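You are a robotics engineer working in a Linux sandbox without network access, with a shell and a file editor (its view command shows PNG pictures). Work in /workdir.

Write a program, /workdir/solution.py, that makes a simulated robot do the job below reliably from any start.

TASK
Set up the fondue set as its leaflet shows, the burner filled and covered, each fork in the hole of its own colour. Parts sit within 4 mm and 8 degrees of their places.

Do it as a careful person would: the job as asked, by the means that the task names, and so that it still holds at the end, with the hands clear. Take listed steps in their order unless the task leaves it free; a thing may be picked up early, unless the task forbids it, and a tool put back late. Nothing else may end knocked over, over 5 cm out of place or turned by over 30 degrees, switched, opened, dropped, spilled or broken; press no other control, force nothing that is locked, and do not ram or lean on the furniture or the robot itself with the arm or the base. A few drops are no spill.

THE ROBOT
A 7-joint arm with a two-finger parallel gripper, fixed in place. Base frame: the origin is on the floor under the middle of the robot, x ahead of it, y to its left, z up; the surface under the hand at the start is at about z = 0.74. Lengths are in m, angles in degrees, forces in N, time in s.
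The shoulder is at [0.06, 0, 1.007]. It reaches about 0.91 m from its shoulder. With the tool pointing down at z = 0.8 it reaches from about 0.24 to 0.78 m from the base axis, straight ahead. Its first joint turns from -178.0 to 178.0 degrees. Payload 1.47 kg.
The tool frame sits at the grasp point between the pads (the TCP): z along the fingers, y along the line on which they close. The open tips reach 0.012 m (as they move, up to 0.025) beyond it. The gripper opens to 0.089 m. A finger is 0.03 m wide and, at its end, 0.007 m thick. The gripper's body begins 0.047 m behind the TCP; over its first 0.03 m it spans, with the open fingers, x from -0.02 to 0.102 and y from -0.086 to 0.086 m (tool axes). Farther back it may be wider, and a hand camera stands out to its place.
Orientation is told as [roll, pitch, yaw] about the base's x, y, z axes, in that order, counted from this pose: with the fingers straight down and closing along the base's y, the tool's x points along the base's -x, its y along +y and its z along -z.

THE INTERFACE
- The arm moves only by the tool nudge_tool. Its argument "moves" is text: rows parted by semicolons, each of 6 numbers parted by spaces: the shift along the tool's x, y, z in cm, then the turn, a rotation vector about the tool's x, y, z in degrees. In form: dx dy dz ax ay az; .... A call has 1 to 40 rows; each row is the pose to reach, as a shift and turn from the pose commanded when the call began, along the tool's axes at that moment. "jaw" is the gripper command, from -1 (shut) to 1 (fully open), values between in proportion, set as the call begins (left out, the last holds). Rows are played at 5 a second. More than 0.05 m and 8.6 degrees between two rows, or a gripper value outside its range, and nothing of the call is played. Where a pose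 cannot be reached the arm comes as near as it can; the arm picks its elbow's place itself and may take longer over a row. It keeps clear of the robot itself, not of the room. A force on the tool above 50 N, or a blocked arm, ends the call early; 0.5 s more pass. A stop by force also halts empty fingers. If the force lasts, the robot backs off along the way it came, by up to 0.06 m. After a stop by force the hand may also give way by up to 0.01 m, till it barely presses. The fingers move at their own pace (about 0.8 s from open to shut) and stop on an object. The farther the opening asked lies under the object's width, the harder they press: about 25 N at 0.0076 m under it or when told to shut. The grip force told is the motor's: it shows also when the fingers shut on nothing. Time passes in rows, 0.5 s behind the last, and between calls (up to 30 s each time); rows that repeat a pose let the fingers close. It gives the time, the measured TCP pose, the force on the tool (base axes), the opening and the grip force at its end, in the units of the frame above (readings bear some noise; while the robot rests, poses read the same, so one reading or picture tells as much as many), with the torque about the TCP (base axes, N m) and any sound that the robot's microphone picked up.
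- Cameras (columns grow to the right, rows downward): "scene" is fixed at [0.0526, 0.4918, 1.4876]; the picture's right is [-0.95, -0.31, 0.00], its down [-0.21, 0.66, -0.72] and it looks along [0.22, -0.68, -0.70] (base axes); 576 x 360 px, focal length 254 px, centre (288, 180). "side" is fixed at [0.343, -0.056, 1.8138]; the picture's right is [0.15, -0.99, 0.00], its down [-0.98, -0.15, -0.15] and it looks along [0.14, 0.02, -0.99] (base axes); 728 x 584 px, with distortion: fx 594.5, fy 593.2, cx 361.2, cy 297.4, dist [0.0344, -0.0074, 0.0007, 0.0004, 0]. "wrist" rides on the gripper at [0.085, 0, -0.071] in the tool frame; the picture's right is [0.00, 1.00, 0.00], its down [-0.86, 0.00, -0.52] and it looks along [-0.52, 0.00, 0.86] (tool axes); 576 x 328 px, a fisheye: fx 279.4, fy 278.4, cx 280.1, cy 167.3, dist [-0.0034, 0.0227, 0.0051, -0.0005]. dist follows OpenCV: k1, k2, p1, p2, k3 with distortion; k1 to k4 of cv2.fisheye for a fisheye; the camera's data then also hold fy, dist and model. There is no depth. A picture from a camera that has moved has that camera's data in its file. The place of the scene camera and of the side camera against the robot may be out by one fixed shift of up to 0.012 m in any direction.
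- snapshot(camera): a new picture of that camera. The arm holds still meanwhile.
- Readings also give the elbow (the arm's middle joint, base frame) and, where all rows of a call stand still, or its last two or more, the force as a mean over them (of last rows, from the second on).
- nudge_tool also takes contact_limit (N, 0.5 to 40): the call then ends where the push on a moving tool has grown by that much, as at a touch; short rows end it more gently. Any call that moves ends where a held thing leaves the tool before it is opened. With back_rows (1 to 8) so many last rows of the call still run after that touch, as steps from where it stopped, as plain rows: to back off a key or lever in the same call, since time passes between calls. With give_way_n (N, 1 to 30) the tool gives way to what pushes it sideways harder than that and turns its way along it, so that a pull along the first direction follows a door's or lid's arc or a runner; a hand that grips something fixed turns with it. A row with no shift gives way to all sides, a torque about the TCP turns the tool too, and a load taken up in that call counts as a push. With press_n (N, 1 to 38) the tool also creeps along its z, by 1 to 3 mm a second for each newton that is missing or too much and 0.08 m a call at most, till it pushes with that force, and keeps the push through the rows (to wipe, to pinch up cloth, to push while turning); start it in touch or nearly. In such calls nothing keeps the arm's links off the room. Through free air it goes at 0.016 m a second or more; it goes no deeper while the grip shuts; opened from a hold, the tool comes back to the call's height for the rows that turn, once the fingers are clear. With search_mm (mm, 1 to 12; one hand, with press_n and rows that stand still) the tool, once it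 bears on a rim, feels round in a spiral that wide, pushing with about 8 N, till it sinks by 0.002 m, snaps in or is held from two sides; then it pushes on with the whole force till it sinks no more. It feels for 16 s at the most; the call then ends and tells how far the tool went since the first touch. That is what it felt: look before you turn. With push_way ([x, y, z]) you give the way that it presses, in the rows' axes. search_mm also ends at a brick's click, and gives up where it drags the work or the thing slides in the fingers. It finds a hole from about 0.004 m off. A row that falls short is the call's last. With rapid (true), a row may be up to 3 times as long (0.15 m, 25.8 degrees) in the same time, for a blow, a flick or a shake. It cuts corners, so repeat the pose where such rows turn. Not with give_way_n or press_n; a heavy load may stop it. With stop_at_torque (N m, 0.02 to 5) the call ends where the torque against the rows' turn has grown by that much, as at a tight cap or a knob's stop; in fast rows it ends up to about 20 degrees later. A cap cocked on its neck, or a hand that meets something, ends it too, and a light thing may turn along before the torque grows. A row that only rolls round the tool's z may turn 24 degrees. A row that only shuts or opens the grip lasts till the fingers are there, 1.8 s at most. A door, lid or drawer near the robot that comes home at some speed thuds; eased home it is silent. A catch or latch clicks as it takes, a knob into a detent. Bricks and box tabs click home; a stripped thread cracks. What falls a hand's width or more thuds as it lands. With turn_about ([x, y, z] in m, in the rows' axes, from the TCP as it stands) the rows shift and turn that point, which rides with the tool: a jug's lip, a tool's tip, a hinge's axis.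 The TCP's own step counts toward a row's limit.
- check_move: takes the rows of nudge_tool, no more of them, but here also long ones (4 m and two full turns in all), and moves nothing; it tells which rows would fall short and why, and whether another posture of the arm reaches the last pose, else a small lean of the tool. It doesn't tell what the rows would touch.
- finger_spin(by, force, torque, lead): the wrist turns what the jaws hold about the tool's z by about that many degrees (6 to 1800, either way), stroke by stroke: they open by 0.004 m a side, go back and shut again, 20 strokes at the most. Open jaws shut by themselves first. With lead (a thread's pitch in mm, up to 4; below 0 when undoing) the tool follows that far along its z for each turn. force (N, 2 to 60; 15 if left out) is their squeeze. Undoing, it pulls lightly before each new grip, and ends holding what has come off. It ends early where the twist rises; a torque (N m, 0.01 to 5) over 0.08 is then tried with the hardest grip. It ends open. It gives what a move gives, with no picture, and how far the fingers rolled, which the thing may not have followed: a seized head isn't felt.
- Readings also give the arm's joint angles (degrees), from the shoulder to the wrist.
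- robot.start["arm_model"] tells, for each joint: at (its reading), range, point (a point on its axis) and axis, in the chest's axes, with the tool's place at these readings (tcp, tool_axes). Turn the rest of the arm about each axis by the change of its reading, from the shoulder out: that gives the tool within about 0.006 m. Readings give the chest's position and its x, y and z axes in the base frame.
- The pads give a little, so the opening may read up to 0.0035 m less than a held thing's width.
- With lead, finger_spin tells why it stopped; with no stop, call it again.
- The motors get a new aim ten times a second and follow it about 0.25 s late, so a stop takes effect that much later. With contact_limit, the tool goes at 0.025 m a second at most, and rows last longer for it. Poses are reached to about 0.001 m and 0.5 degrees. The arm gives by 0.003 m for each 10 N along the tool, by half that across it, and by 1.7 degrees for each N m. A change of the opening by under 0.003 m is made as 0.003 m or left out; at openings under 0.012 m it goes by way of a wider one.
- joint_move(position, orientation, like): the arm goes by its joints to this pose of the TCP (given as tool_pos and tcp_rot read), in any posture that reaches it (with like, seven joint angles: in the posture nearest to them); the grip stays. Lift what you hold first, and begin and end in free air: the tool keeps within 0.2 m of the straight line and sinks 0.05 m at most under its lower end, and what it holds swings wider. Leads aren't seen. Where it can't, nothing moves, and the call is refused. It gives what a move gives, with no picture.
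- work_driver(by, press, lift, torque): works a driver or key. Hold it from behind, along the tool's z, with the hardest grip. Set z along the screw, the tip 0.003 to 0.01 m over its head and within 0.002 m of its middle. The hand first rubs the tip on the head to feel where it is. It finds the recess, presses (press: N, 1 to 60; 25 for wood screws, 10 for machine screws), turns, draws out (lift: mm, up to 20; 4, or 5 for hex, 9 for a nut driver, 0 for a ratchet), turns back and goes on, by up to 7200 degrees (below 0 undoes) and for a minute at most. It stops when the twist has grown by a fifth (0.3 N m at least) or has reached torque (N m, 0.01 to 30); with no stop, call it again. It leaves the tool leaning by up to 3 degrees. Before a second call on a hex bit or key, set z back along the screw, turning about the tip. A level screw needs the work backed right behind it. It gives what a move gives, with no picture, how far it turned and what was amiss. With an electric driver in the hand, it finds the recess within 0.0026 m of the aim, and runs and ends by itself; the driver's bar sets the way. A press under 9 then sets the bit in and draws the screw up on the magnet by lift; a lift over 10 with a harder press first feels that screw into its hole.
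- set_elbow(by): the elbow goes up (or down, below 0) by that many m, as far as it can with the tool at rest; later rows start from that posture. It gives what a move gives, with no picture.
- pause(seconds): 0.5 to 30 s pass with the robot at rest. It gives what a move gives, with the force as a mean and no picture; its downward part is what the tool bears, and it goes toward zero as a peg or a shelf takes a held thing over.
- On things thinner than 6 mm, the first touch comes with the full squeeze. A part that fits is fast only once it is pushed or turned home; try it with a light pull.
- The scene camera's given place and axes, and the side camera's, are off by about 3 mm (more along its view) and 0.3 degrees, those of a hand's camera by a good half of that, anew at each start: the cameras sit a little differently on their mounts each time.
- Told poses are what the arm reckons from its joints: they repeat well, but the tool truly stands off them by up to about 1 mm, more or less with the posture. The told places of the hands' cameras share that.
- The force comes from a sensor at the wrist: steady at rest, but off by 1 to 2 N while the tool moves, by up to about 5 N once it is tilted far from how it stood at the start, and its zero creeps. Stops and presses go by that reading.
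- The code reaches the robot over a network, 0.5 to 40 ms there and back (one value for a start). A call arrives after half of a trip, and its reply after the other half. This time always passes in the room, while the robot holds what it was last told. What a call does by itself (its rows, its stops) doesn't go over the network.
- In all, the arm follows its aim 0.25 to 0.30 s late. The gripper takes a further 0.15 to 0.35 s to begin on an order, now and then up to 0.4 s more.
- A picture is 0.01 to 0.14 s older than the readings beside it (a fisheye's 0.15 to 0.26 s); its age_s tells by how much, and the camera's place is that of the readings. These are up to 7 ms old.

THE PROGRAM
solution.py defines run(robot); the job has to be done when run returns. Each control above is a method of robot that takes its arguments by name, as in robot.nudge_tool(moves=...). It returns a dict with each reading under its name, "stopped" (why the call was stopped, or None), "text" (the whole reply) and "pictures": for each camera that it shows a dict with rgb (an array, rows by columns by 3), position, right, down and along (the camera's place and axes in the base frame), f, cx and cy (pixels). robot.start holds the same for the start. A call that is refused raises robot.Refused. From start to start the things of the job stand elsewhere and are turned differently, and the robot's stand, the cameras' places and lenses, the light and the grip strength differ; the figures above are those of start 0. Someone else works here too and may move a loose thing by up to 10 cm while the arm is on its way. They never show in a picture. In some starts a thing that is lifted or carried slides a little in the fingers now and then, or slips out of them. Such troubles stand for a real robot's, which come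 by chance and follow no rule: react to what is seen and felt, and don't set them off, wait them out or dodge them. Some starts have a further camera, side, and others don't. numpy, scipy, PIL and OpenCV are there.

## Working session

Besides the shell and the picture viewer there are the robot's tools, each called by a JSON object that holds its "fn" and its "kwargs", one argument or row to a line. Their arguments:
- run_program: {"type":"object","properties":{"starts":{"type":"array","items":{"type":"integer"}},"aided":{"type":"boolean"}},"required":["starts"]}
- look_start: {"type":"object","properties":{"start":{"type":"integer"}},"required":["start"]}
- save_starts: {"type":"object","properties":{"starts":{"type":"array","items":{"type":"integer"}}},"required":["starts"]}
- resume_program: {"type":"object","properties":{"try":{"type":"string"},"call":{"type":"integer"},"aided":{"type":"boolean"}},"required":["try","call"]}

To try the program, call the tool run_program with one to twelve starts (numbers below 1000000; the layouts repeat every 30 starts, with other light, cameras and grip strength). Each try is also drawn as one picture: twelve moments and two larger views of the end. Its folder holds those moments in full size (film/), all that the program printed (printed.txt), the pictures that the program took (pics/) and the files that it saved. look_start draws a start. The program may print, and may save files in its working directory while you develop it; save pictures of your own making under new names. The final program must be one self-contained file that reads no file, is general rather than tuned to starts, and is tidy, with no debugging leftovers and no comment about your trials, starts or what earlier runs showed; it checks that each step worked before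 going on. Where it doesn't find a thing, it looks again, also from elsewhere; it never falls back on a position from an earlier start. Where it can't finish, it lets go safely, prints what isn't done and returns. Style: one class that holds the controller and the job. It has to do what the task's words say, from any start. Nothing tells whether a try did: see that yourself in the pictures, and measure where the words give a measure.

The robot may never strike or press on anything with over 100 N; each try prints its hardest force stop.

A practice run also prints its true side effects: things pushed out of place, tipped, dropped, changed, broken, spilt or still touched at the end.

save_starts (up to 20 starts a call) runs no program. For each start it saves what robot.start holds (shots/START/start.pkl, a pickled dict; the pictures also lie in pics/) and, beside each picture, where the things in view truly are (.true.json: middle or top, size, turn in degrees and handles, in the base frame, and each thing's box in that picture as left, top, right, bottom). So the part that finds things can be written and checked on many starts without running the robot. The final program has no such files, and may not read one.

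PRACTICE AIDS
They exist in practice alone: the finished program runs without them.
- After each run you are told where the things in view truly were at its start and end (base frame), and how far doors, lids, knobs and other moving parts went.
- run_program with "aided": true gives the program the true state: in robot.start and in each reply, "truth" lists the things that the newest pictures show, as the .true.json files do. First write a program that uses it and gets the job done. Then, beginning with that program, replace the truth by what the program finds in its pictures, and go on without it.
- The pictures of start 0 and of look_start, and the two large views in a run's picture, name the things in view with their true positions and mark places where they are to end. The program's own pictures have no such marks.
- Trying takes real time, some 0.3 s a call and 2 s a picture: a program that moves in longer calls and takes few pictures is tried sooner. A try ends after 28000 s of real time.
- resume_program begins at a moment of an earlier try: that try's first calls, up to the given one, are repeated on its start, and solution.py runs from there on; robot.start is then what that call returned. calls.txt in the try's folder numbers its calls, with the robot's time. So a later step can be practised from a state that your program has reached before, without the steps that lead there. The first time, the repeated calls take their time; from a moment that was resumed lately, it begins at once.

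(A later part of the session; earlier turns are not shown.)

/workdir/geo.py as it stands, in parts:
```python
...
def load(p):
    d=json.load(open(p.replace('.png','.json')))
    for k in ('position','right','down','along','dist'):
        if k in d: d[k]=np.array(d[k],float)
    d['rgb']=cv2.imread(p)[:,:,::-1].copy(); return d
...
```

View /workdir/v/m.png

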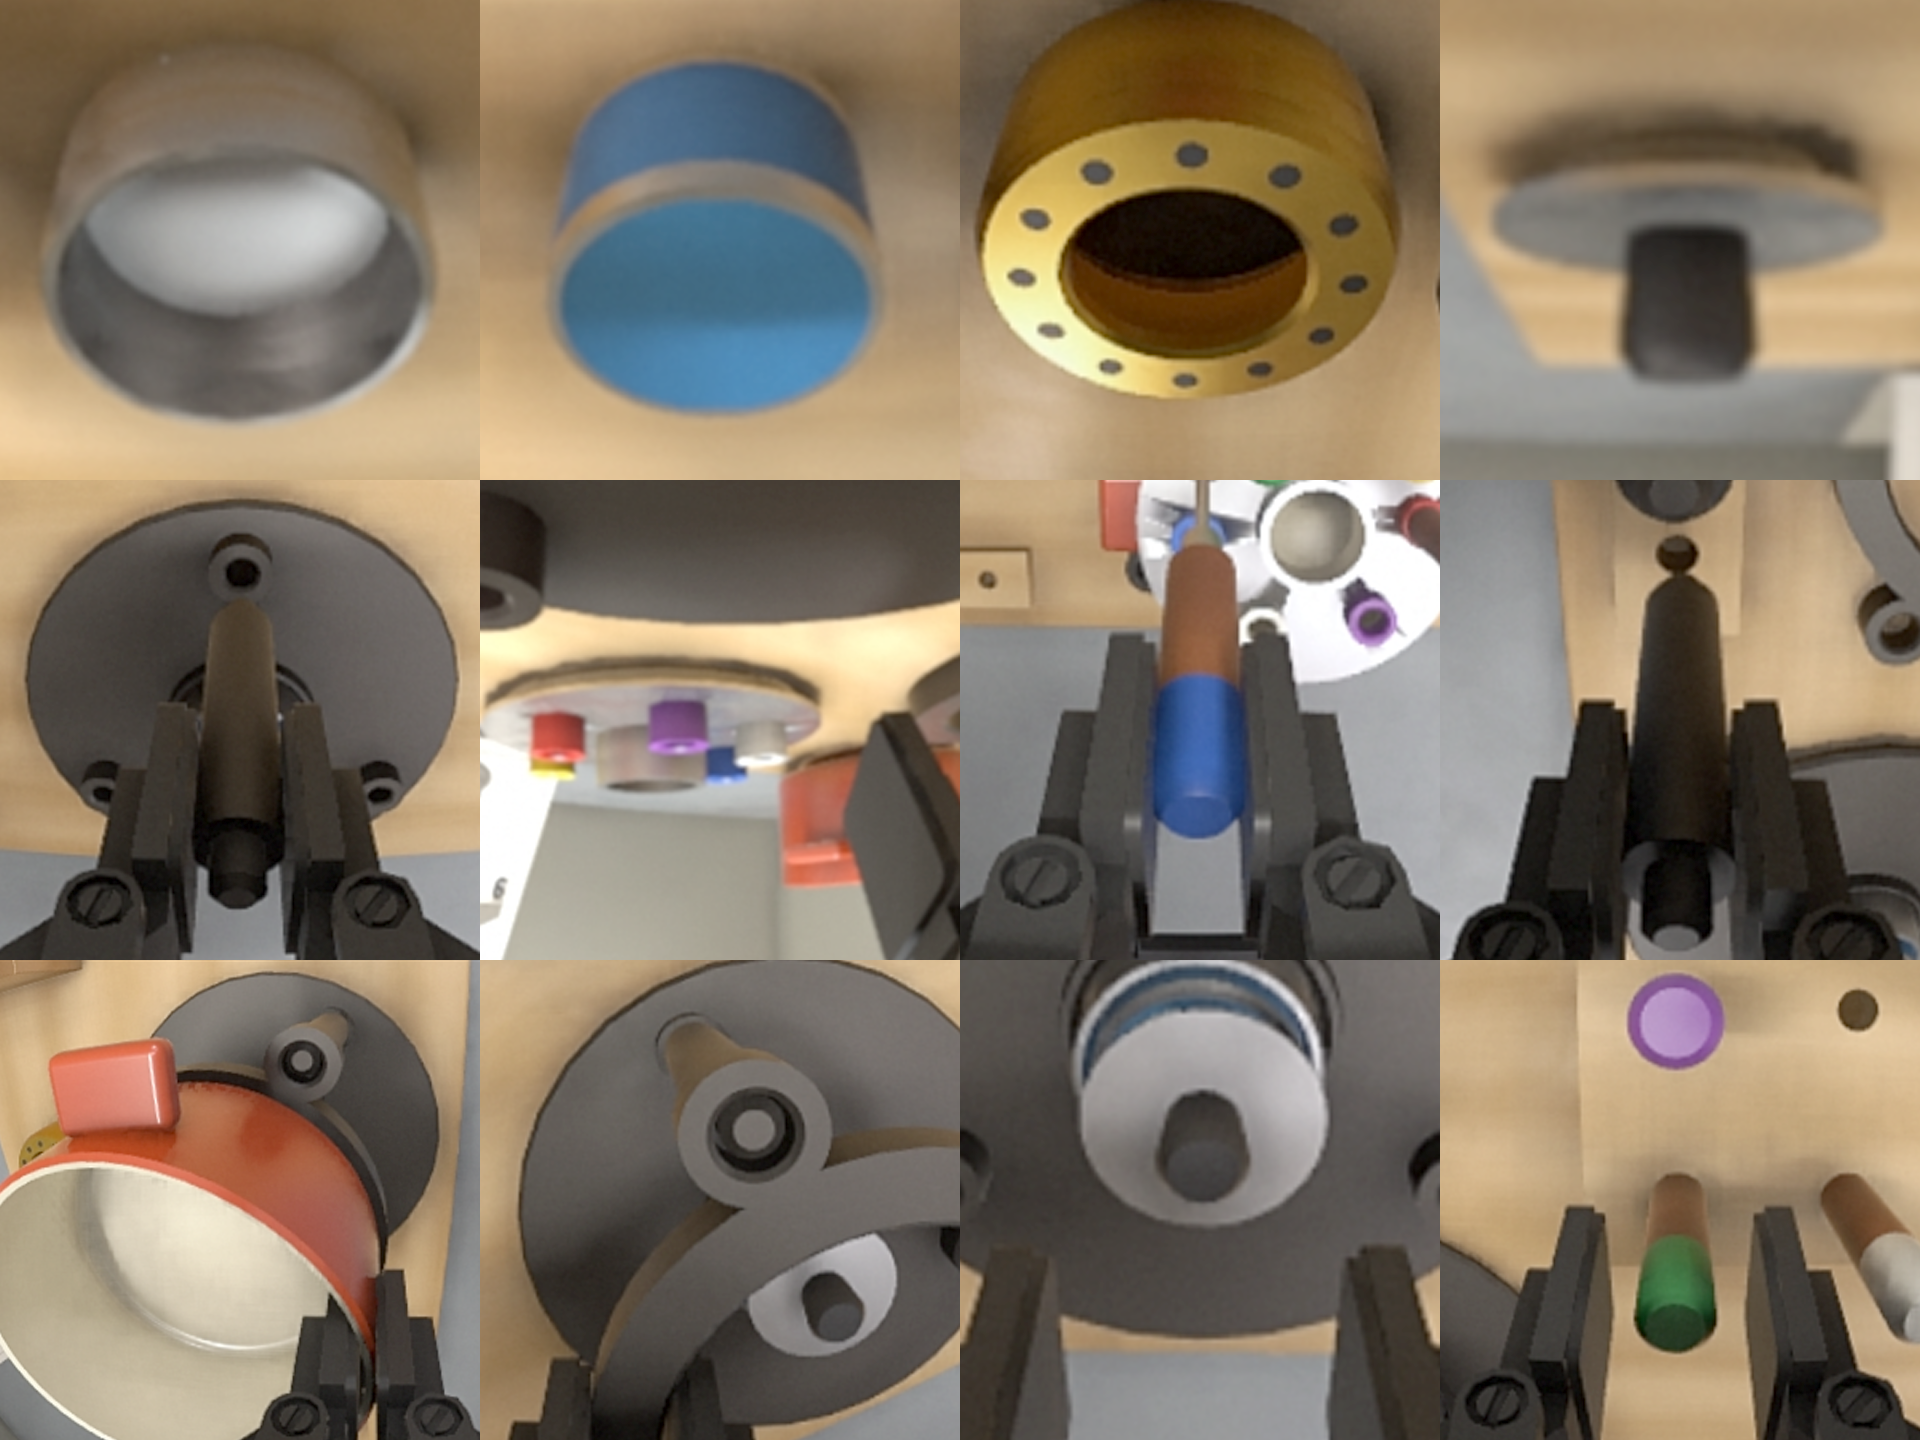

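```bash
cd /workdir; mkdir -p src; cat > src/a_geom.py <<'E'
# ---------------------------------------------------------------- geometry

UP = np.array([0.0, 0.0, 1.0])
DOWN = np.diag([-1.0, 1.0, -1.0])


def turn(vector):
    """Rotation matrix of a rotation vector (radians)."""
    return Rotation.from_rotvec(vector).as_matrix()


def spin(degrees):
    """Rotation about z."""
    return turn(UP * np.radians(degrees))


def frame(position=(0, 0, 0), rotation=None):
    """A 4 x 4 pose."""
    pose = np.eye(4)
    pose[:3, 3] = position
    if rotation is not None:
        pose[:3, :3] = rotation
    return pose


def shifted(pose, offset):
    return frame(pose[:3, 3] + offset, pose[:3, :3])


def carry(pose, points):
    """Points of a pose's frame, told in its parent frame (one pose or a stack of them)."""
    return points @ np.swapaxes(pose[..., :3, :3], -1, -2) + pose[..., None, :3, 3]


def inside(pose, points):
    """Points of the parent frame, told in the pose's frame."""
    return (points - pose[:3, 3]) @ pose[:3, :3]


def heading(pose):
    return np.degrees(np.arctan2(pose[1, 0], pose[0, 0]))


def lean(pose):
    """Angle in degrees between a pose's z axis and the vertical."""
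    return np.degrees(np.arccos(np.clip(pose[2, 2], -1, 1)))


def wrap(degrees, period=360):
    return (degrees + period / 2) % period - period / 2


def polar(radius, degrees, z=0.0):
    a = np.radians(degrees)
    return np.stack(np.broadcast_arrays(radius * np.cos(a), radius * np.sin(a), z), -1)


def grid(*axes):
    return np.stack(np.meshgrid(*axes, indexing="ij"), -1).reshape(-1, len(axes))
E
cat > src/c_vision.py <<'E'
# ---------------------------------------------------------------- pictures

def project(view, points):
    """Fisheye pixels of base-frame points."""
    q = inside(view.camera.astype(points.dtype), points)
    r = np.sqrt(q[..., 0] ** 2 + q[..., 1] ** 2) + 1e-9
    a = np.arctan2(r, q[..., 2])
    s, (k1, k2, k3, k4) = a * a, view.dist
    scale = a * (1 + s * (k1 + s * (k2 + s * (k3 + s * k4)))) / r
    return q[..., :2] * scale[..., None] * view.focal + view.centre


def sample(image, pixels, method=cv2.INTER_LINEAR):
    """Values of an image at any array of pixels; zero outside it."""
    flat = pixels.reshape(-1, 2).astype(np.float32)
    padded = np.pad(flat, ((0, 256 - len(flat) % 256), (0, 0))).reshape(-1, 256, 2)
    values = cv2.remap(image, padded, None, method)
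    return values.reshape(-1, *image.shape[2:])[:len(flat)].reshape(pixels.shape[:-1] + image.shape[2:])


def edge_maps(rgb):
    """Colour gradients, and a map of edge direction (as a doubled angle) whose length saturates at 1."""
    smooth = cv2.GaussianBlur(rgb, (0, 0), 0.6)
    gx, gy = (cv2.Sobel(smooth, cv2.CV_32F, dx, 1 - dx) / 8 for dx in (1, 0))
    xx, yy, xy = (gx * gx).sum(-1), (gy * gy).sum(-1), (gx * gy).sum(-1)
    faint = 2 * np.percentile(xx + yy, 40) + (0.3 + 0.02 * cv2.GaussianBlur(smooth.mean(-1), (0, 0), 2)) ** 2
    return gx, gy, np.dstack([xx - yy, 2 * xy]) / (xx + yy + faint)[..., None].astype(np.float32)


def hand_boxes(width):
    """Fingers, knuckles, body and camera as boxes (low corner, high corner) in the tool frame."""
    w, tip = width / 2, finger_tip(width)
    side = [[(-0.015, w, tip - 0.038), (0.015, w + 0.007, tip)],
            [(-0.009, w, tip - 0.038), (0.009, w + 0.014, tip - 0.021)],
            [(-0.016, w + 0.003, tip - 0.069), (0.016, w + 0.021, tip - 0.038)],
            [(-0.011, w + 0.003, tip - 0.085), (0.011, w + 0.036, tip - 0.050)]]
    mirrored = [[(a[0], -b[1], a[2]), (b[0], -a[1], b[2])] for a, b in side]
    rest = [[(-0.022, -0.055, -0.100), (0.022, 0.055, -0.050)],
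            [(-0.040, -0.040, -0.200), (0.040, 0.040, -0.075)],
            [(0.030, -0.020, -0.125), (0.070, 0.020, -0.085)],
            [(0.066, -0.022, -0.110), (0.106, 0.022, -0.050)]]
    return np.array(side + mirrored + rest)


def finger_tip(width):
    """How far the finger tips stand beyond the TCP: the fingers swing on parallel links."""
    return np.sqrt(0.055 ** 2 - (width / 2 - 0.009) ** 2) - 0.0303


def behind_boxes(boxes, points, eye):
    """Which points are hidden from the eye by one of these boxes."""
    way = (eye - points + 1e-9)[:, None]
    a, b = (boxes[:, 0] - points[:, None]) / way, (boxes[:, 1] - points[:, None]) / way
    return (np.maximum(np.minimum(a, b).max(-1), 0) < np.minimum(np.maximum(a, b).min(-1), 1)).any(1)


def behind_part(shape, points, eye):
    """Which points are hidden from the eye by a part (all in the part's frame)."""
    hidden = behind_boxes(shape.boxes + [[3e-4], [-3e-4]], points, eye)
    x, y, inner, outer, low, high = (shape.tubes + [0, 0, 2e-4, -2e-4, 2e-4, -2e-4]).T
    way = eye - points + 1e-9
    a, b = (low - points[:, 2:]) / way[:, 2:], (high - points[:, 2:]) / way[:, 2:]
    first, last = np.maximum(np.minimum(a, b), 0), np.minimum(np.maximum(a, b), 1)
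    px, py, wx, wy = points[:, :1] - x, points[:, 1:2] - y, way[:, :1], way[:, 1:2]
    nearest = np.minimum(np.maximum(-(px * wx + py * wy) / (wx * wx + wy * wy), first), last)
    r0, r1, least = (np.hypot(px + t * wx, py + t * wy) for t in (first, last, nearest))
    return hidden | ((first < last) & (least < outer) & (np.maximum(r0, r1) > inner)).any(1)


def in_sight(view, shape, pose, points, others=()):
    """Which of a part's points lie in the picture, hidden by neither the part, the hand nor the others."""
    eye, world = view.camera[:3, 3], carry(pose, points)
    seen = sample(view.valid, project(view, world)) > 0.99
    seen &= ~behind_part(shape, points, inside(pose, eye))
    fingers = hand_boxes(view.width)[:8] + [[-0.0008], [0.0008]]
    seen &= ~behind_boxes(fingers, inside(view.tool, world), inside(view.tool, eye))
    for other in others:
        seen &= ~behind_part(other.shape, inside(other.pose, world), inside(other.pose, eye))
    return seen


def outline(view, shape, pose, others=()):
    """Points on a part's visible edges and the edges' directions, in the part's frame."""
    eye = inside(pose, view.camera[:3, 3])
    points, ways = [shape.edges], [shape.ways]
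    for x, y, radius, low, high in shape.walls:
        far = np.hypot(eye[0] - x, eye[1] - y)
        z = np.arange(low + 0.001, high - 0.0005, 0.0015)
        if far > 0.15 * abs(eye[2] - high) + radius:
            for side in (-1, 1):
                angle = np.arctan2(eye[1] - y, eye[0] - x) + side * np.arccos(radius / far)
                points.append(polar(radius, np.degrees(angle), z) + [x, y, 0])
                ways.append(np.tile(UP, (len(z), 1)))
    points, ways = np.vstack(points), np.vstack(ways)
    seen = in_sight(view, shape, pose, points, others)
    return points[seen], ways[seen]


def edge_pixels(view, poses, points, ways):
    """Pixels of edge points and the edges' unit normals in the picture."""
    pixels = project(view, carry(poses, points))
    along = project(view, carry(poses, points + ways * 0.001)) - pixels
    along /= np.linalg.norm(along, axis=-1, keepdims=True) + 1e-9
    return pixels, along[..., ::-1] * [1, -1]


def edge_support(image, pixels, normals):
    """Up to 1 where the picture has an edge that runs as predicted, down to -1 where one crosses."""
    e = sample(image, pixels)
    return e[..., 0] * (normals[..., 0] ** 2 - normals[..., 1] ** 2) + 2 * e[..., 1] * normals.prod(-1)


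def edge_offsets(view, pixels, normals, reach):
    """How far along each normal the nearest clear edge lies (pixels), and how clear it is."""
    steps = np.arange(-reach, reach + 0.1, 0.5)
    spots = pixels[:, None] + normals[:, None] * steps[:, None]
    slope = np.linalg.norm(sample(view.gx, spots, cv2.INTER_CUBIC) * normals[:, None, :1]
                           + sample(view.gy, spots, cv2.INTER_CUBIC) * normals[:, None, 1:], axis=-1)
    before, middle, after = slope[:, :-2], slope[:, 1:-1], slope[:, 2:]
    peaks = np.sqrt(middle) * ((middle >= before) & (middle > after)) * np.exp(-(steps[1:-1] / reach) ** 2)
    best = np.arange(len(pixels)), peaks.argmax(1)
    bend = np.minimum(before[best] - 2 * middle[best] + after[best], -1e-6)
    offsets = steps[1:-1][best[1]] + 0.25 * np.clip((before[best] - after[best]) / bend, -1, 1)
    clear = edge_support(view.edges, pixels + normals * offsets[:, None], normals)
    return offsets, np.clip(clear, 0, 1) ** 2 * (peaks[best] > 0)
E
cat > dev.py <<'E'
import numpy as np, cv2, json, glob, pickle, os, sys
from types import SimpleNamespace as NS
from scipy.spatial.transform import Rotation
np.set_printoptions(precision=4,suppress=True,linewidth=170)
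for f in ('a_geom','c_vision'): exec(open(f'/workdir/src/{f}.py').read())
import geo
CAM=frame([0.085,0,-0.071],np.array([[0,1,0],[-0.8554,0,-0.5180],[-0.5180,0,0.8554]]).T)
def mkview(p,width=0.089,mount=np.zeros(6)):
    pic=geo.load(p) if isinstance(p,str) else p
    told=frame(pic['position'],Rotation.from_matrix(np.array([pic['right'],pic['down'],pic['along']]).T).as_matrix())
    v=NS(told=told,tool=told@np.linalg.inv(CAM),width=width,rgb=pic['rgb'],dist=[float(x) for x in pic['dist']],focal=np.float32([pic['f'],pic['fy']]),centre=np.float32([pic['cx'],pic['cy']]))
    v.camera=told@frame(mount[:3],turn(mount[3:]))
    v.gx,v.gy,v.edges=edge_maps(pic['rgb'].astype(np.float32))
    v.valid=np.zeros(pic['rgb'].shape[:2],np.float32); v.valid[3:-3,3:-3]=1
    return v
def mkshape(tubes,circles,walls=(),boxes=()):
    E=[];W=[];I=[]
    for i,(x,y,r,z) in enumerate(circles):
        a=np.linspace(0,360,int(np.clip(r*4,24,120)),endpoint=False)
        E.append((polar(r,a,z)+[x,y,0])/1000);W.append(polar(1,a+90));I+=[i]*len(a)
    return NS(tubes=np.array(tubes,float).reshape(-1,6)/1000,edges=np.vstack(E),ways=np.vstack(W),ids=np.array(I),walls=np.array(walls,float).reshape(-1,5)/1000,boxes=np.array(boxes,float).reshape(-1,2,3)/1000)
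def overlay(v,items,k=3,gain=1.3,box=None,fingers=False):
    im=cv2.resize((255*(v.rgb[:,:,::-1]/255.)**(1/gain)).astype(np.uint8),None,fx=k,fy=k,interpolation=cv2.INTER_CUBIC)
    al=[]
    for sh,pose in items:
        P,W=outline(v,sh,pose)
        if not len(P): continue
        uv=project(v,carry(pose,P)); al.append(uv)
        for u in uv: cv2.circle(im,tuple(int(x) for x in ((u+0.5)*k-0.5)*16),14,(0,255,0),-1,cv2.LINE_AA,4)
    if fingers:
        for b in hand_boxes(v.width)[:8]:
            c=grid(*b.T)
            for i in range(8):
                for j in range(i):
                    if bin(i^j).count('1')==1:
                        cv2.polylines(im,[((project(v,carry(v.tool,np.linspace(c[i],c[j],8)))+0.5)*k).astype(np.int32)],False,(255,0,255),1)
    if box and al:
        uv=np.vstack(al)*k; c=(uv.min(0)+uv.max(0))/2; h=max((uv.max(0)-uv.min(0)).max()/2*1.2,40*k); s=box/2/h
        im=cv2.warpAffine(im,np.array([[s,0,box/2-s*c[0]],[0,s,box/2-s*c[1]]]),(box,box),flags=cv2.INTER_AREA)
    elif box: im=cv2.resize(im,(box,box))
    return im
def sheet(ims,cols,out='/workdir/v/m.png'):
    ims=list(ims)
    while len(ims)%cols: ims.append(np.zeros_like(ims[0]))
    cv2.imwrite(out,np.vstack([np.hstack(ims[i:i+cols]) for i in range(0,len(ims),cols)]))
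def calib(obs,build,x0,sig,mounts,free_mount=False,reaches=(5,4,3,2.5,2,2,2)):
    """obs: [(view, mount id, pose fn(x))]; build(x)->shape"""
    x=dict(x0); names=list(sig); ms=sorted({o[1] for o in obs}) if free_mount else []
    for reach in reaches:
        n=len(names)+6*len(ms); H=np.zeros((n,n)); g=np.zeros(n); res=[]
        sh=build(x); shs=[build({**x,k:x[k]+0.002}) for k in names]
        for v,m,pf in obs:
            v.camera=v.told@frame(mounts[m][:3],turn(mounts[m][3:]))
            pose=pf(x); seen=in_sight(v,sh,pose,sh.edges)
            if seen.sum()<5: continue
            uv,nr=edge_pixels(v,pose,sh.edges[seen],sh.ways[seen]); off,w=edge_offsets(v,uv,nr,reach)
            J=np.zeros((len(uv),n))
            for i,k in enumerate(names):
                s2=shs[i] if len(shs[i].edges)==len(sh.edges) else sh
                J[:,i]=((project(v,carry(pf({**x,k:x[k]+0.002}),s2.edges[seen]))-uv)*nr).sum(1)/0.002
            if free_mount:
                for i in range(6):
                    mm=mounts[m].copy(); mm[i]+=1e-5; c=v.camera; v.camera=v.told@frame(mm[:3],turn(mm[3:]))
                    J[:,len(names)+6*ms.index(m)+i]=((project(v,carry(pose,sh.edges[seen]))-uv)*nr).sum(1)/1e-2; v.camera=c
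            w=w/(1+(off/(0.3*reach))**2); H+=J.T@(J*w[:,None]); g+=J.T@(w*off); res.append(np.c_[sh.ids[seen],off,w])
        pr=np.r_[[1/sig[k]**2 for k in names],np.tile([1/2**2]*3+[1/4**2]*3,len(ms))]
        cur=np.r_[[x[k]-x0[k] for k in names],np.concatenate([mounts[m]*1000 for m in ms]) if ms else []]
        d=np.linalg.solve(H+np.diag(pr),g-pr*cur)
        for i,k in enumerate(names): x[k]+=d[i]
        for i,m in enumerate(ms): mounts[m]=mounts[m]+d[len(names)+6*i:][:6]/1000
    sd=np.sqrt(np.diag(np.linalg.inv(H+np.diag(pr))))
    print(' '.join('%s=%.2f(%.2f)'%(k,x[k],sd[i]) for i,k in enumerate(names)))
    res=np.vstack(res)
    print('  per circle n/weight/rms:',' '.join('%d:%d/%.2f/%.2f'%(i,(res[:,0]==i).sum(),res[res[:,0]==i,2].mean(),np.sqrt(np.average(res[res[:,0]==i,1]**2,weights=res[res[:,0]==i,2]+1e-9))) for i in np.unique(res[:,0])))
    return x
E
cat > cal1.py <<'E'
from dev import *
a='runs/006_start2/pics/%03d_wrist.png'; a2='runs/007_start2/pics/%03d_wrist.png'; b='runs/009_start10/pics/%03d_wrist.png'; b8='runs/008_start10/pics/%03d_wrist.png'
def plate(x):
    S=[polar(x['bc'],a)[:2] for a in (0,120,240)]
    return mkshape([(0,0,0,x['R'],0,x['h']),(0,0,x['si'],x['so'],x['h'],x['sh'])]+[(*s,x['ki'],x['ko'],x['h'],x['kh']) for s in S],
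      [(0,0,x['R'],x['h']),(0,0,x['R'],0),(0,0,x['si'],x['sh']),(0,0,x['so'],x['sh']),(0,0,x['si'],x['h']),(0,0,x['so'],x['h'])]+[(*s,r,z) for s in S for r,z in [(x['ki'],x['kh']),(x['ko'],x['kh']),(x['ko'],x['h'])]])
p2=lambda x:frame(np.array([x['x2'],x['y2'],x['z']])/1000,spin(x['a2']))
obs=[(mkview(a%i),2,p2) for i in (27,30,48,53,57)]+[(mkview(a2%i),2,p2) for i in (4,9,14)]
mounts={2:np.zeros(6),10:np.zeros(6)}
x0=dict(R=85,h=9,si=26,so=29.5,sh=14,ki=6,ko=11,kh=21,bc=70,x2=550,y2=160,z=752,a2=0)
x=calib(obs,plate,x0,{k:3 for k in x0},mounts,True)
print(mounts[2]*1000)
sheet([overlay(o[0],[(plate(x),p2(x))],box=600,fingers=i==5) for i,o in enumerate(obs) if i in (0,1,3,5,6,7)],3)
import os
fs=sorted(glob.glob('runs/009_start10/pics/*wrist.png'))[1:12]; print([os.path.basename(f)[:3] for f in fs])
obs=[(mkview(f,0.05 if i>4 else 0.089),10,p2) for i,f in enumerate(fs[:9])]
x=calib(obs,plate,{**x,'y2':10},dict(x2=3,y2=3,z=3,a2=2),mounts,True); print(mounts[10]*1000)
pickle.dump(mounts,open('mounts.pkl','wb'))
E
python3 cal1.py
```

```text
R=88.96(0.11) h=2.50(0.36) si=27.02(0.05) so=29.01(0.04) sh=6.19(0.34) ki=6.01(0.06) ko=10.73(0.05) kh=13.67(0.34) bc=70.07(0.08) x2=549.72(0.03) y2=159.85(0.03) z=758.51(0.41) a2=-0.35(0.06)
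  per circle n/weight/rms: 0:789/0.31/0.60 1:182/0.28/0.51 2:843/0.25/0.69 3:915/0.32/0.58 4:495/0.32/0.68 5:419/0.42/0.59 6:164/0.23/0.62 7:290/0.34/0.49 8:160/0.34/0.57 9:177/0.18/0.61 10:312/0.15/0.63 11:167/0.29/0.58 12:183/0.26/0.67 13:318/0.21/0.58 14:179/0.36/0.56
[  0.6551  -0.8875   0.0784 -12.3799  -2.3276   0.0907]
['002', '005', '009', '011', '016', '018', '021', '025', '028', '032', '034']
x2=549.28(0.10) y2=9.91(0.09) z=759.83(1.66) a2=-0.08(0.05)
  per circle n/weight/rms: 0:434/0.41/0.57 1:112/0.70/0.25 2:432/0.30/0.67 3:464/0.52/0.44 4:262/0.26/0.80 5:216/0.38/0.61 6:96/0.57/0.46 7:168/0.48/0.31 8:90/0.64/0.36 9:96/0.60/0.41 10:168/0.43/0.38 11:85/0.64/0.31 12:83/0.57/0.27 13:147/0.38/0.30 14:81/0.65/0.21
[ 0.0567  2.0508  1.945   2.4967 -2.3912 -0.4412]
```

View /workdir/v/m.png

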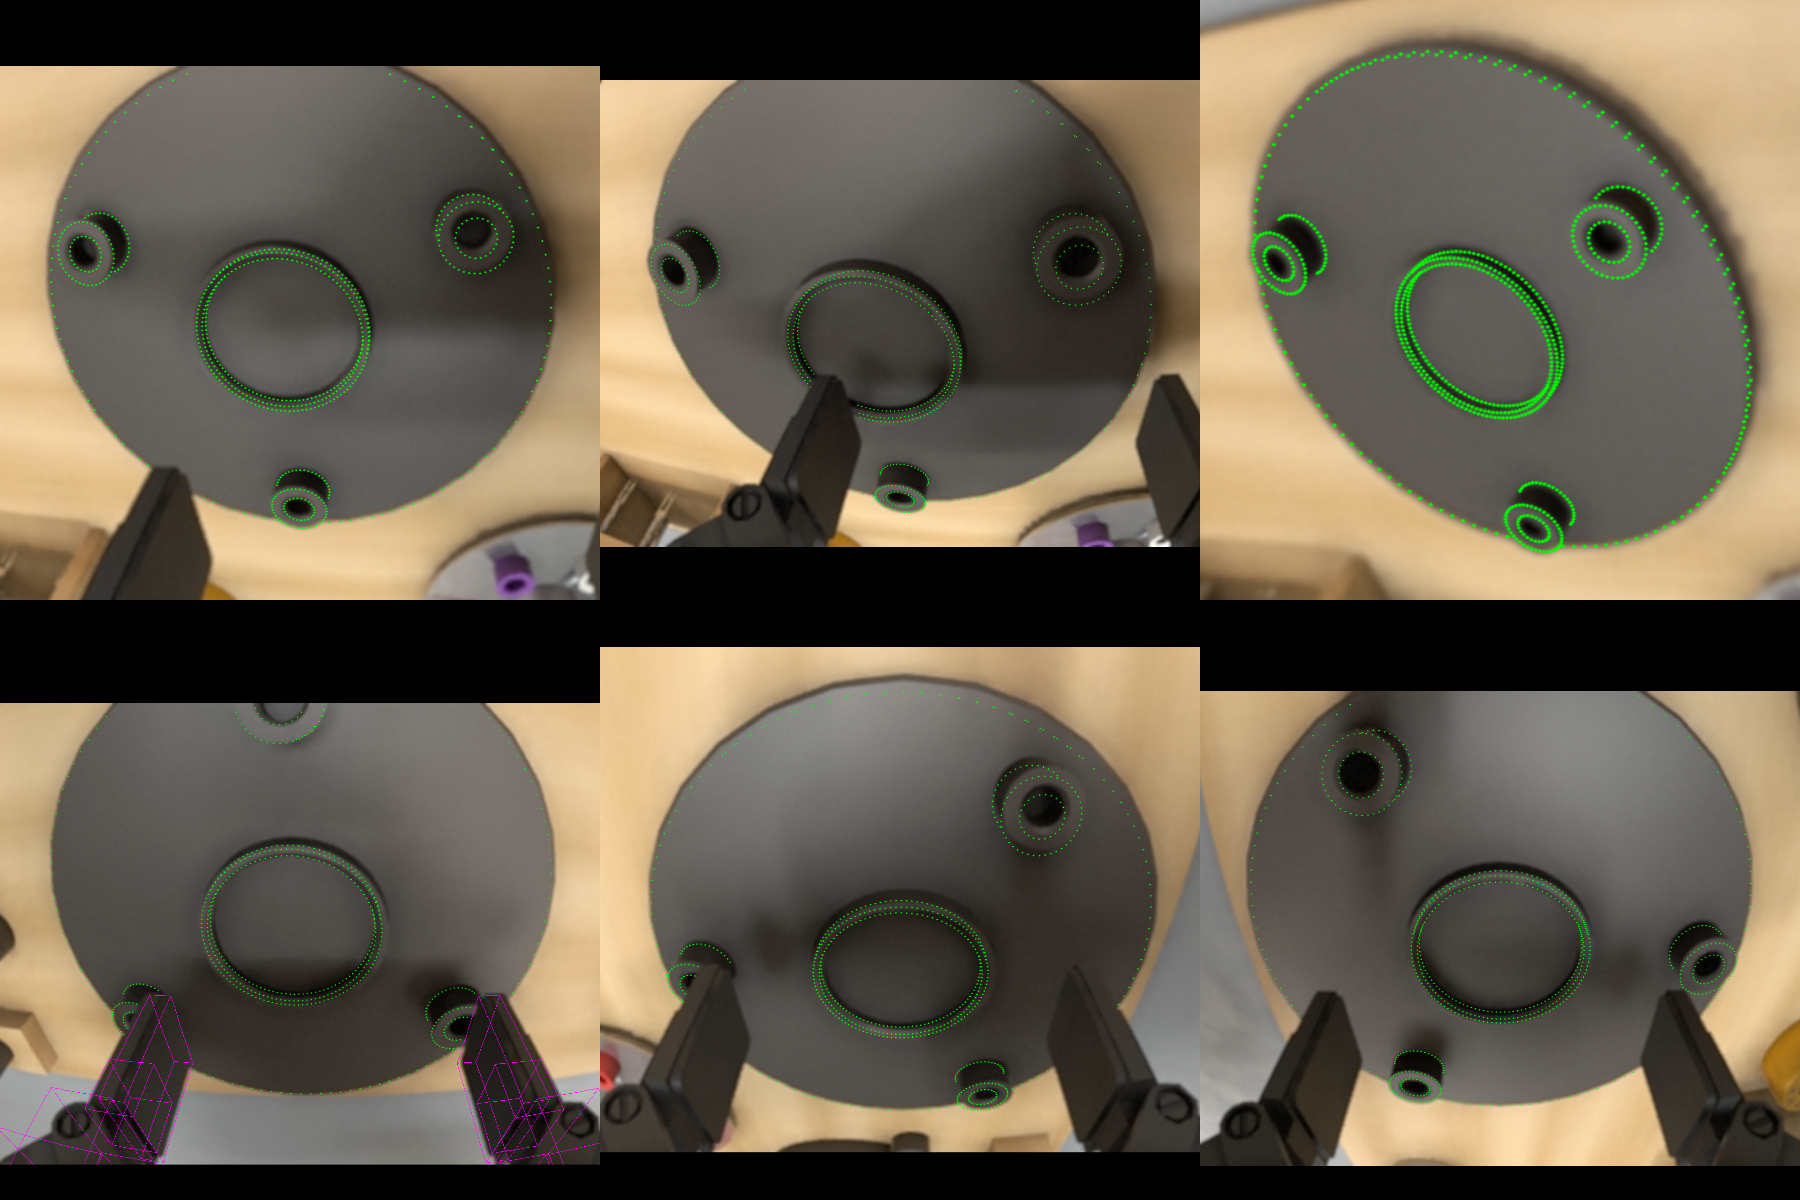

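```bash
cd /workdir; sed -i 's/x0=dict(R=85,h=9,si=26,so=29.5,sh=14,ki=6,ko=11,kh=21/x0=dict(R=89.8,h=9,si=26.5,so=29.5,sh=14,ki=6,ko=11,kh=21/; s/{k:3 for k in x0},mounts,True)/{k:3 for k in x0 if k!="z"},mounts,True)/' cal1.py; python3 cal1.py
```

```text
R=90.33(0.08) h=8.00(0.27) si=27.69(0.04) so=28.64(0.04) sh=12.92(0.25) ki=5.99(0.06) ko=10.63(0.04) kh=19.98(0.26) bc=70.23(0.07) x2=549.43(0.03) y2=159.64(0.03) a2=-0.34(0.05)
  per circle n/weight/rms: 0:790/0.47/0.53 1:158/0.31/0.66 2:867/0.30/0.63 3:899/0.38/0.52 4:500/0.30/0.68 5:411/0.41/0.57 6:164/0.25/0.59 7:290/0.36/0.47 8:163/0.37/0.62 9:176/0.25/0.60 10:312/0.19/0.59 11:167/0.33/0.58 12:183/0.27/0.68 13:318/0.22/0.57 14:179/0.37/0.60
[  0.5839  -1.0078   0.2159 -13.1759  -2.1868   1.2249]
['002', '005', '009', '011', '016', '018', '021', '025', '028', '032', '034']
x2=548.97(0.10) y2=9.29(0.09) z=753.18(1.66) a2=-0.15(0.05)
  per circle n/weight/rms: 0:428/0.49/0.54 1:73/0.62/0.45 2:440/0.48/0.50 3:456/0.43/0.57 4:261/0.23/0.87 5:210/0.40/0.64 6:96/0.64/0.39 7:168/0.46/0.34 8:90/0.77/0.24 9:96/0.57/0.46 10:168/0.44/0.38 11:85/0.63/0.33 12:83/0.55/0.29 13:146/0.33/0.40 14:81/0.57/0.32
[-0.2309  1.9155  1.78    1.3185 -1.1844 -0.0013]
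```

View /workdir/v/m.png

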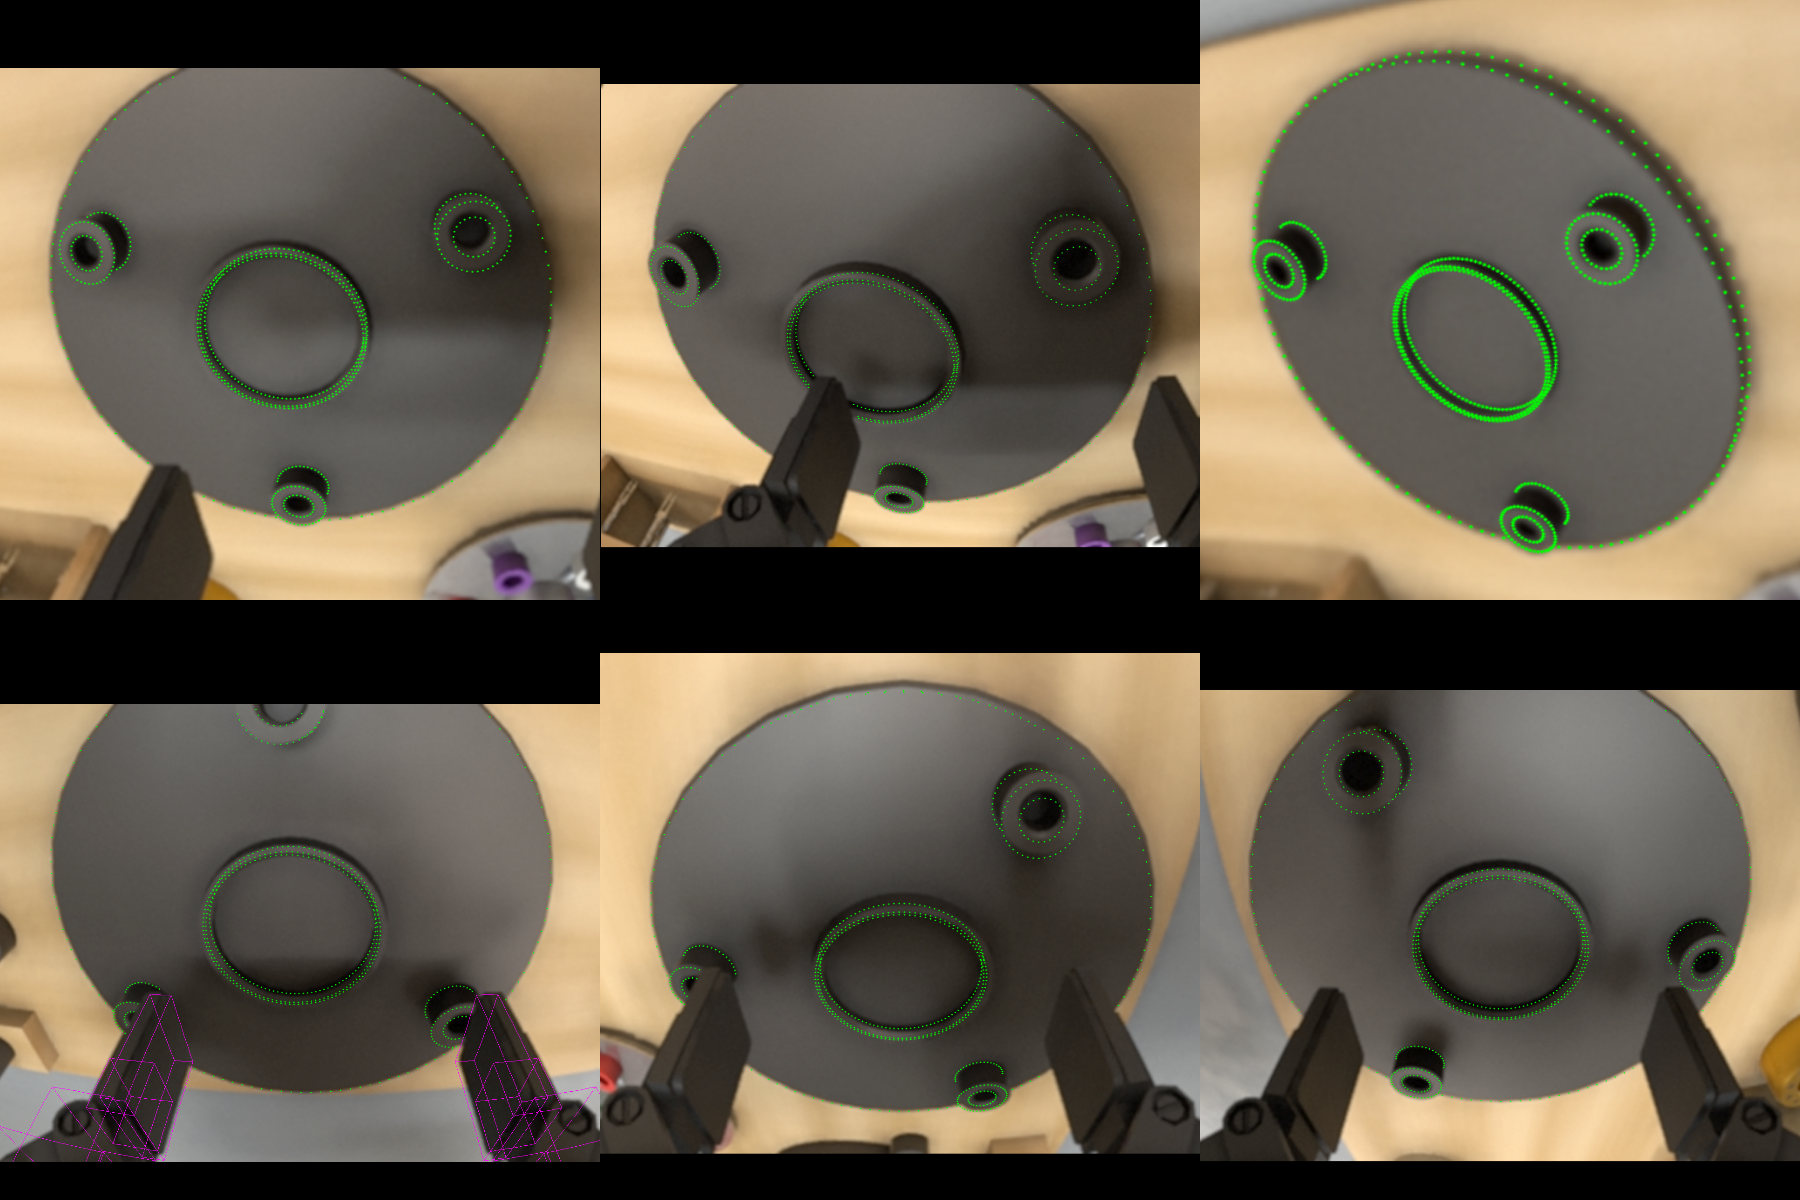

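```bash
cd /workdir; cat > cal1.py <<'E'
from dev import *
a='runs/006_start2/pics/%03d_wrist.png'; a2='runs/007_start2/pics/%03d_wrist.png'; b='runs/009_start10/pics/%03d_wrist.png'; b8='runs/008_start10/pics/%03d_wrist.png'
def plate(x,full=True):
    S=[polar(x['bc'],a)[:2] for a in (0,120,240)]
    return mkshape([(0,0,0,x['R'],0,x['h']),(0,0,x['si'],x['so'],x['h'],x['sh'])]+[(*s,x['ki'],x['ko'],x['h'],x['kh']) for s in S],
      [(0,0,x['R'],x['h']),(0,0,x['R'],0)]+([(0,0,x['si'],x['sh']),(0,0,x['so'],x['sh']),(0,0,x['si'],x['h']),(0,0,x['so'],x['h'])] if full else [])+[(*s,r,z) for s in S for r,z in [(x['ki'],x['kh']),(x['ko'],x['kh']),(x['ko'],x['h'])]])
p2=lambda x:frame(np.array([x['x2'],x['y2'],x['z']])/1000,spin(x['a2']))
mounts={2:np.zeros(6),10:np.zeros(6)}
x0=dict(R=89.8,h=9,si=26.5,so=30,sh=14,ki=5.5,ko=11,kh=21,bc=70,x2=550,y2=160,z=752,a2=0)
obs=[(mkview(a%i),2,p2) for i in (27,30,48,53,57)]+[(mkview(a2%i),2,p2) for i in (4,9,14)]
sheet([overlay(o[0],[(plate(x0),p2(x0))],box=600,k=2,gain=1.6) for i,o in enumerate(obs) if i in (0,1,3,5,6,7)],3)
E
python3 cal1.py
```

```text
(no output)
```

View /workdir/v/m.png

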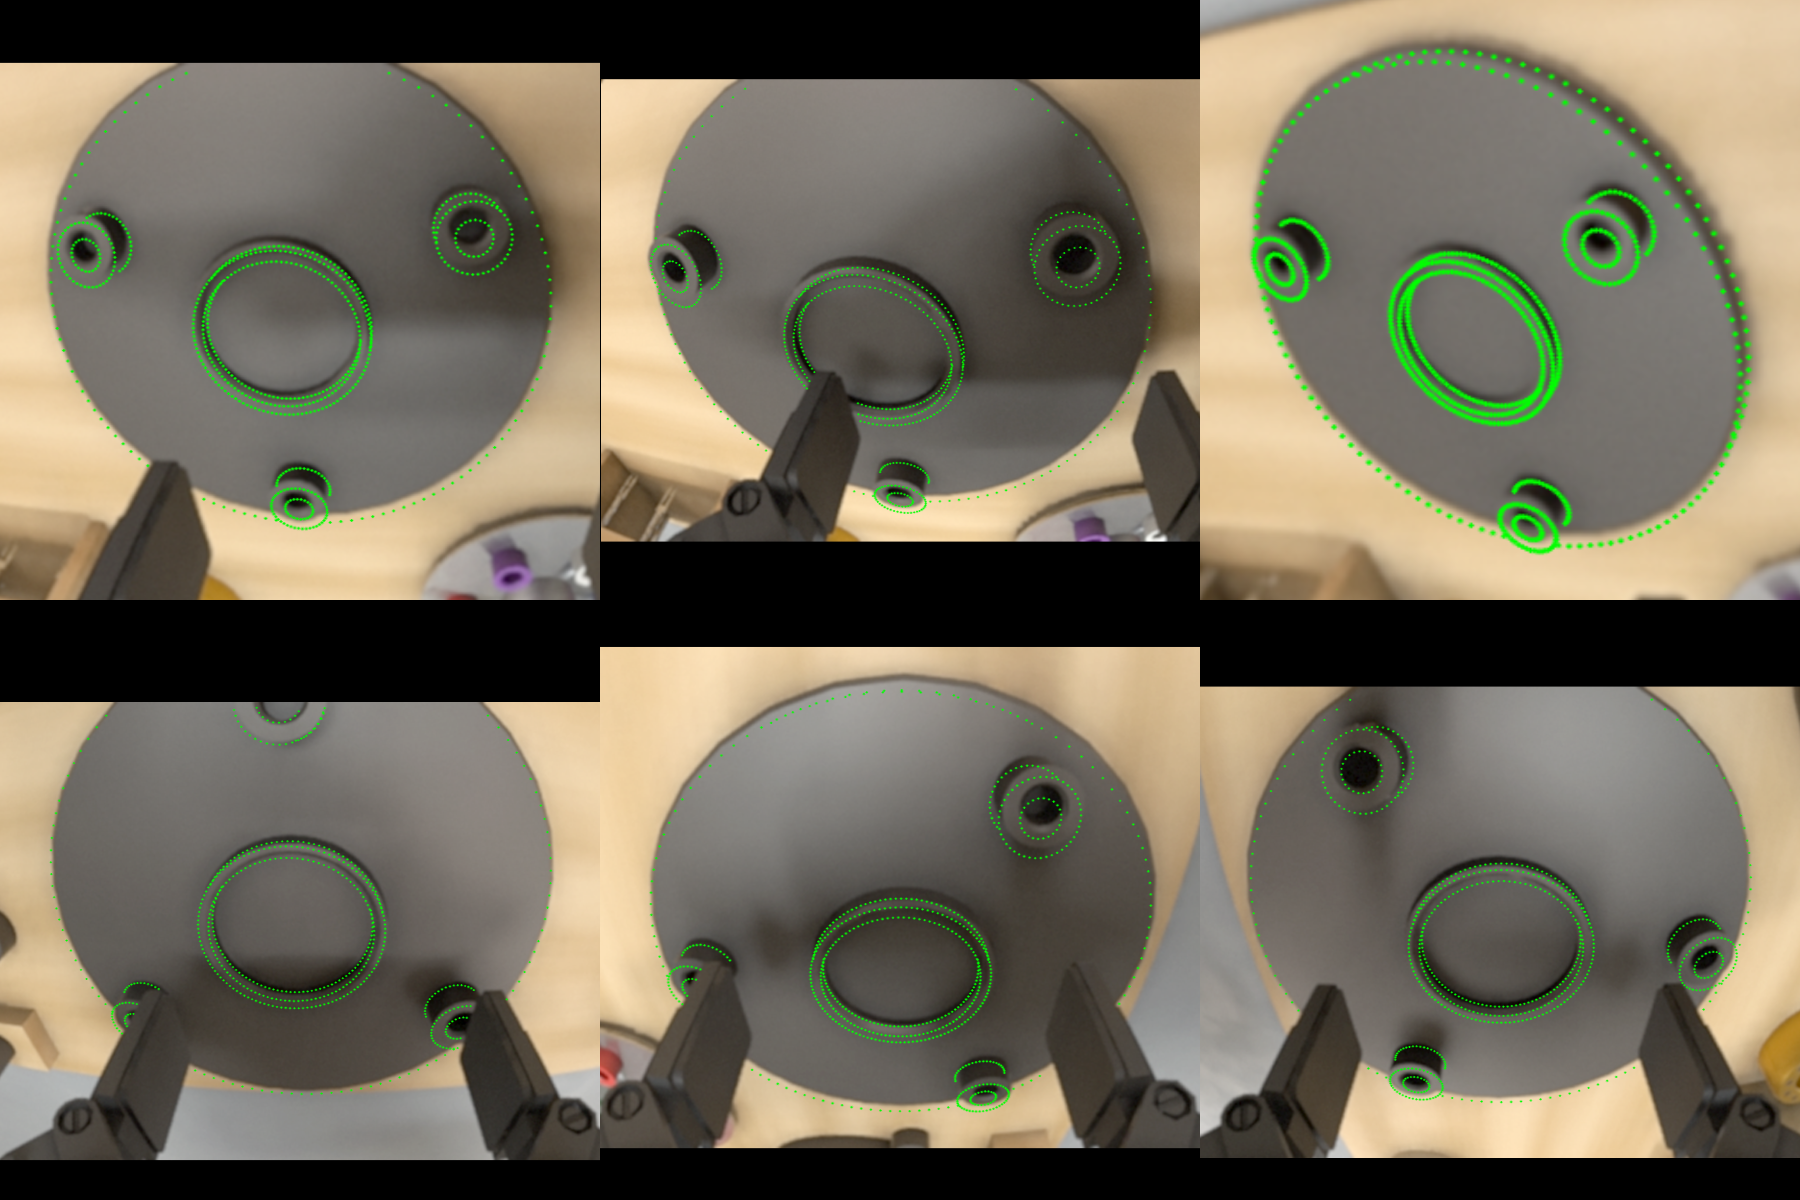

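```bash
cd /workdir; sed -i '$d' cal1.py; cat >> cal1.py <<'E'
mounts[2][1]=0.002
x=calib(obs,lambda x:plate(x,False),x0,dict(x2=3,y2=3,a2=1),mounts,True,reaches=(8,8,6,6,5,4,4,3,3));print(mounts[2]*1000)
x=calib(obs,lambda x:plate(x,False),x,dict(x2=3,y2=3,a2=1,R=1,h=1,kh=1,ki=1,ko=1,bc=1),mounts,True,reaches=(4,3,3,3,2.5,2,2,2));print(mounts[2]*1000)
x=calib(obs,plate,x,{k:1 for k in x0 if k!='z'},mounts,True,reaches=(3,2.5,2,2,2,2));print(mounts[2]*1000)
sheet([overlay(o[0],[(plate(x),p2(x))],box=600,k=2,gain=1.6) for i,o in enumerate(obs) if i in (1,6,7)],3)
for o in obs:
    calib([o],plate,x,dict(x2=3,y2=3,z=3),mounts,False,reaches=(3,2.5,2,2))
pickle.dump(mounts,open('mounts.pkl','wb'))
E
python3 cal1.py | grep -v "per circle" 
```

```text
x2=549.07(0.03) y2=159.34(0.03) a2=-0.04(0.04)
[ 0.4546  1.3009  0.4474 -6.4689 -3.0038  2.9052]
x2=549.08(0.03) y2=159.32(0.03) a2=-0.07(0.05) R=90.10(0.08) h=9.78(0.27) kh=21.38(0.26) ki=5.27(0.05) ko=10.95(0.03) bc=70.21(0.07)
[ 0.4054  1.3884 -0.5519 -7.8393 -2.1489  3.6027]
R=90.02(0.06) h=9.63(0.23) si=26.18(0.03) so=29.54(0.04) sh=13.46(0.22) ki=5.21(0.05) ko=10.96(0.03) kh=21.17(0.22) bc=70.20(0.06) x2=549.12(0.02) y2=159.31(0.02) a2=-0.11(0.04)
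[ 0.4262  1.1814 -0.3337 -8.586  -2.336   4.2568]
x2=549.41(0.08) y2=159.07(0.06) z=751.91(0.13)
x2=549.13(0.06) y2=159.32(0.05) z=752.17(0.07)
x2=549.21(0.13) y2=159.66(0.23) z=749.60(0.32)
x2=549.08(0.18) y2=159.38(0.23) z=752.08(0.28)
x2=549.22(0.32) y2=159.22(0.14) z=751.82(0.28)
x2=549.03(0.06) y2=159.29(0.04) z=751.90(0.08)
x2=549.04(0.05) y2=159.33(0.06) z=751.96(0.08)
x2=549.08(0.04) y2=159.36(0.06) z=751.90(0.08)
```

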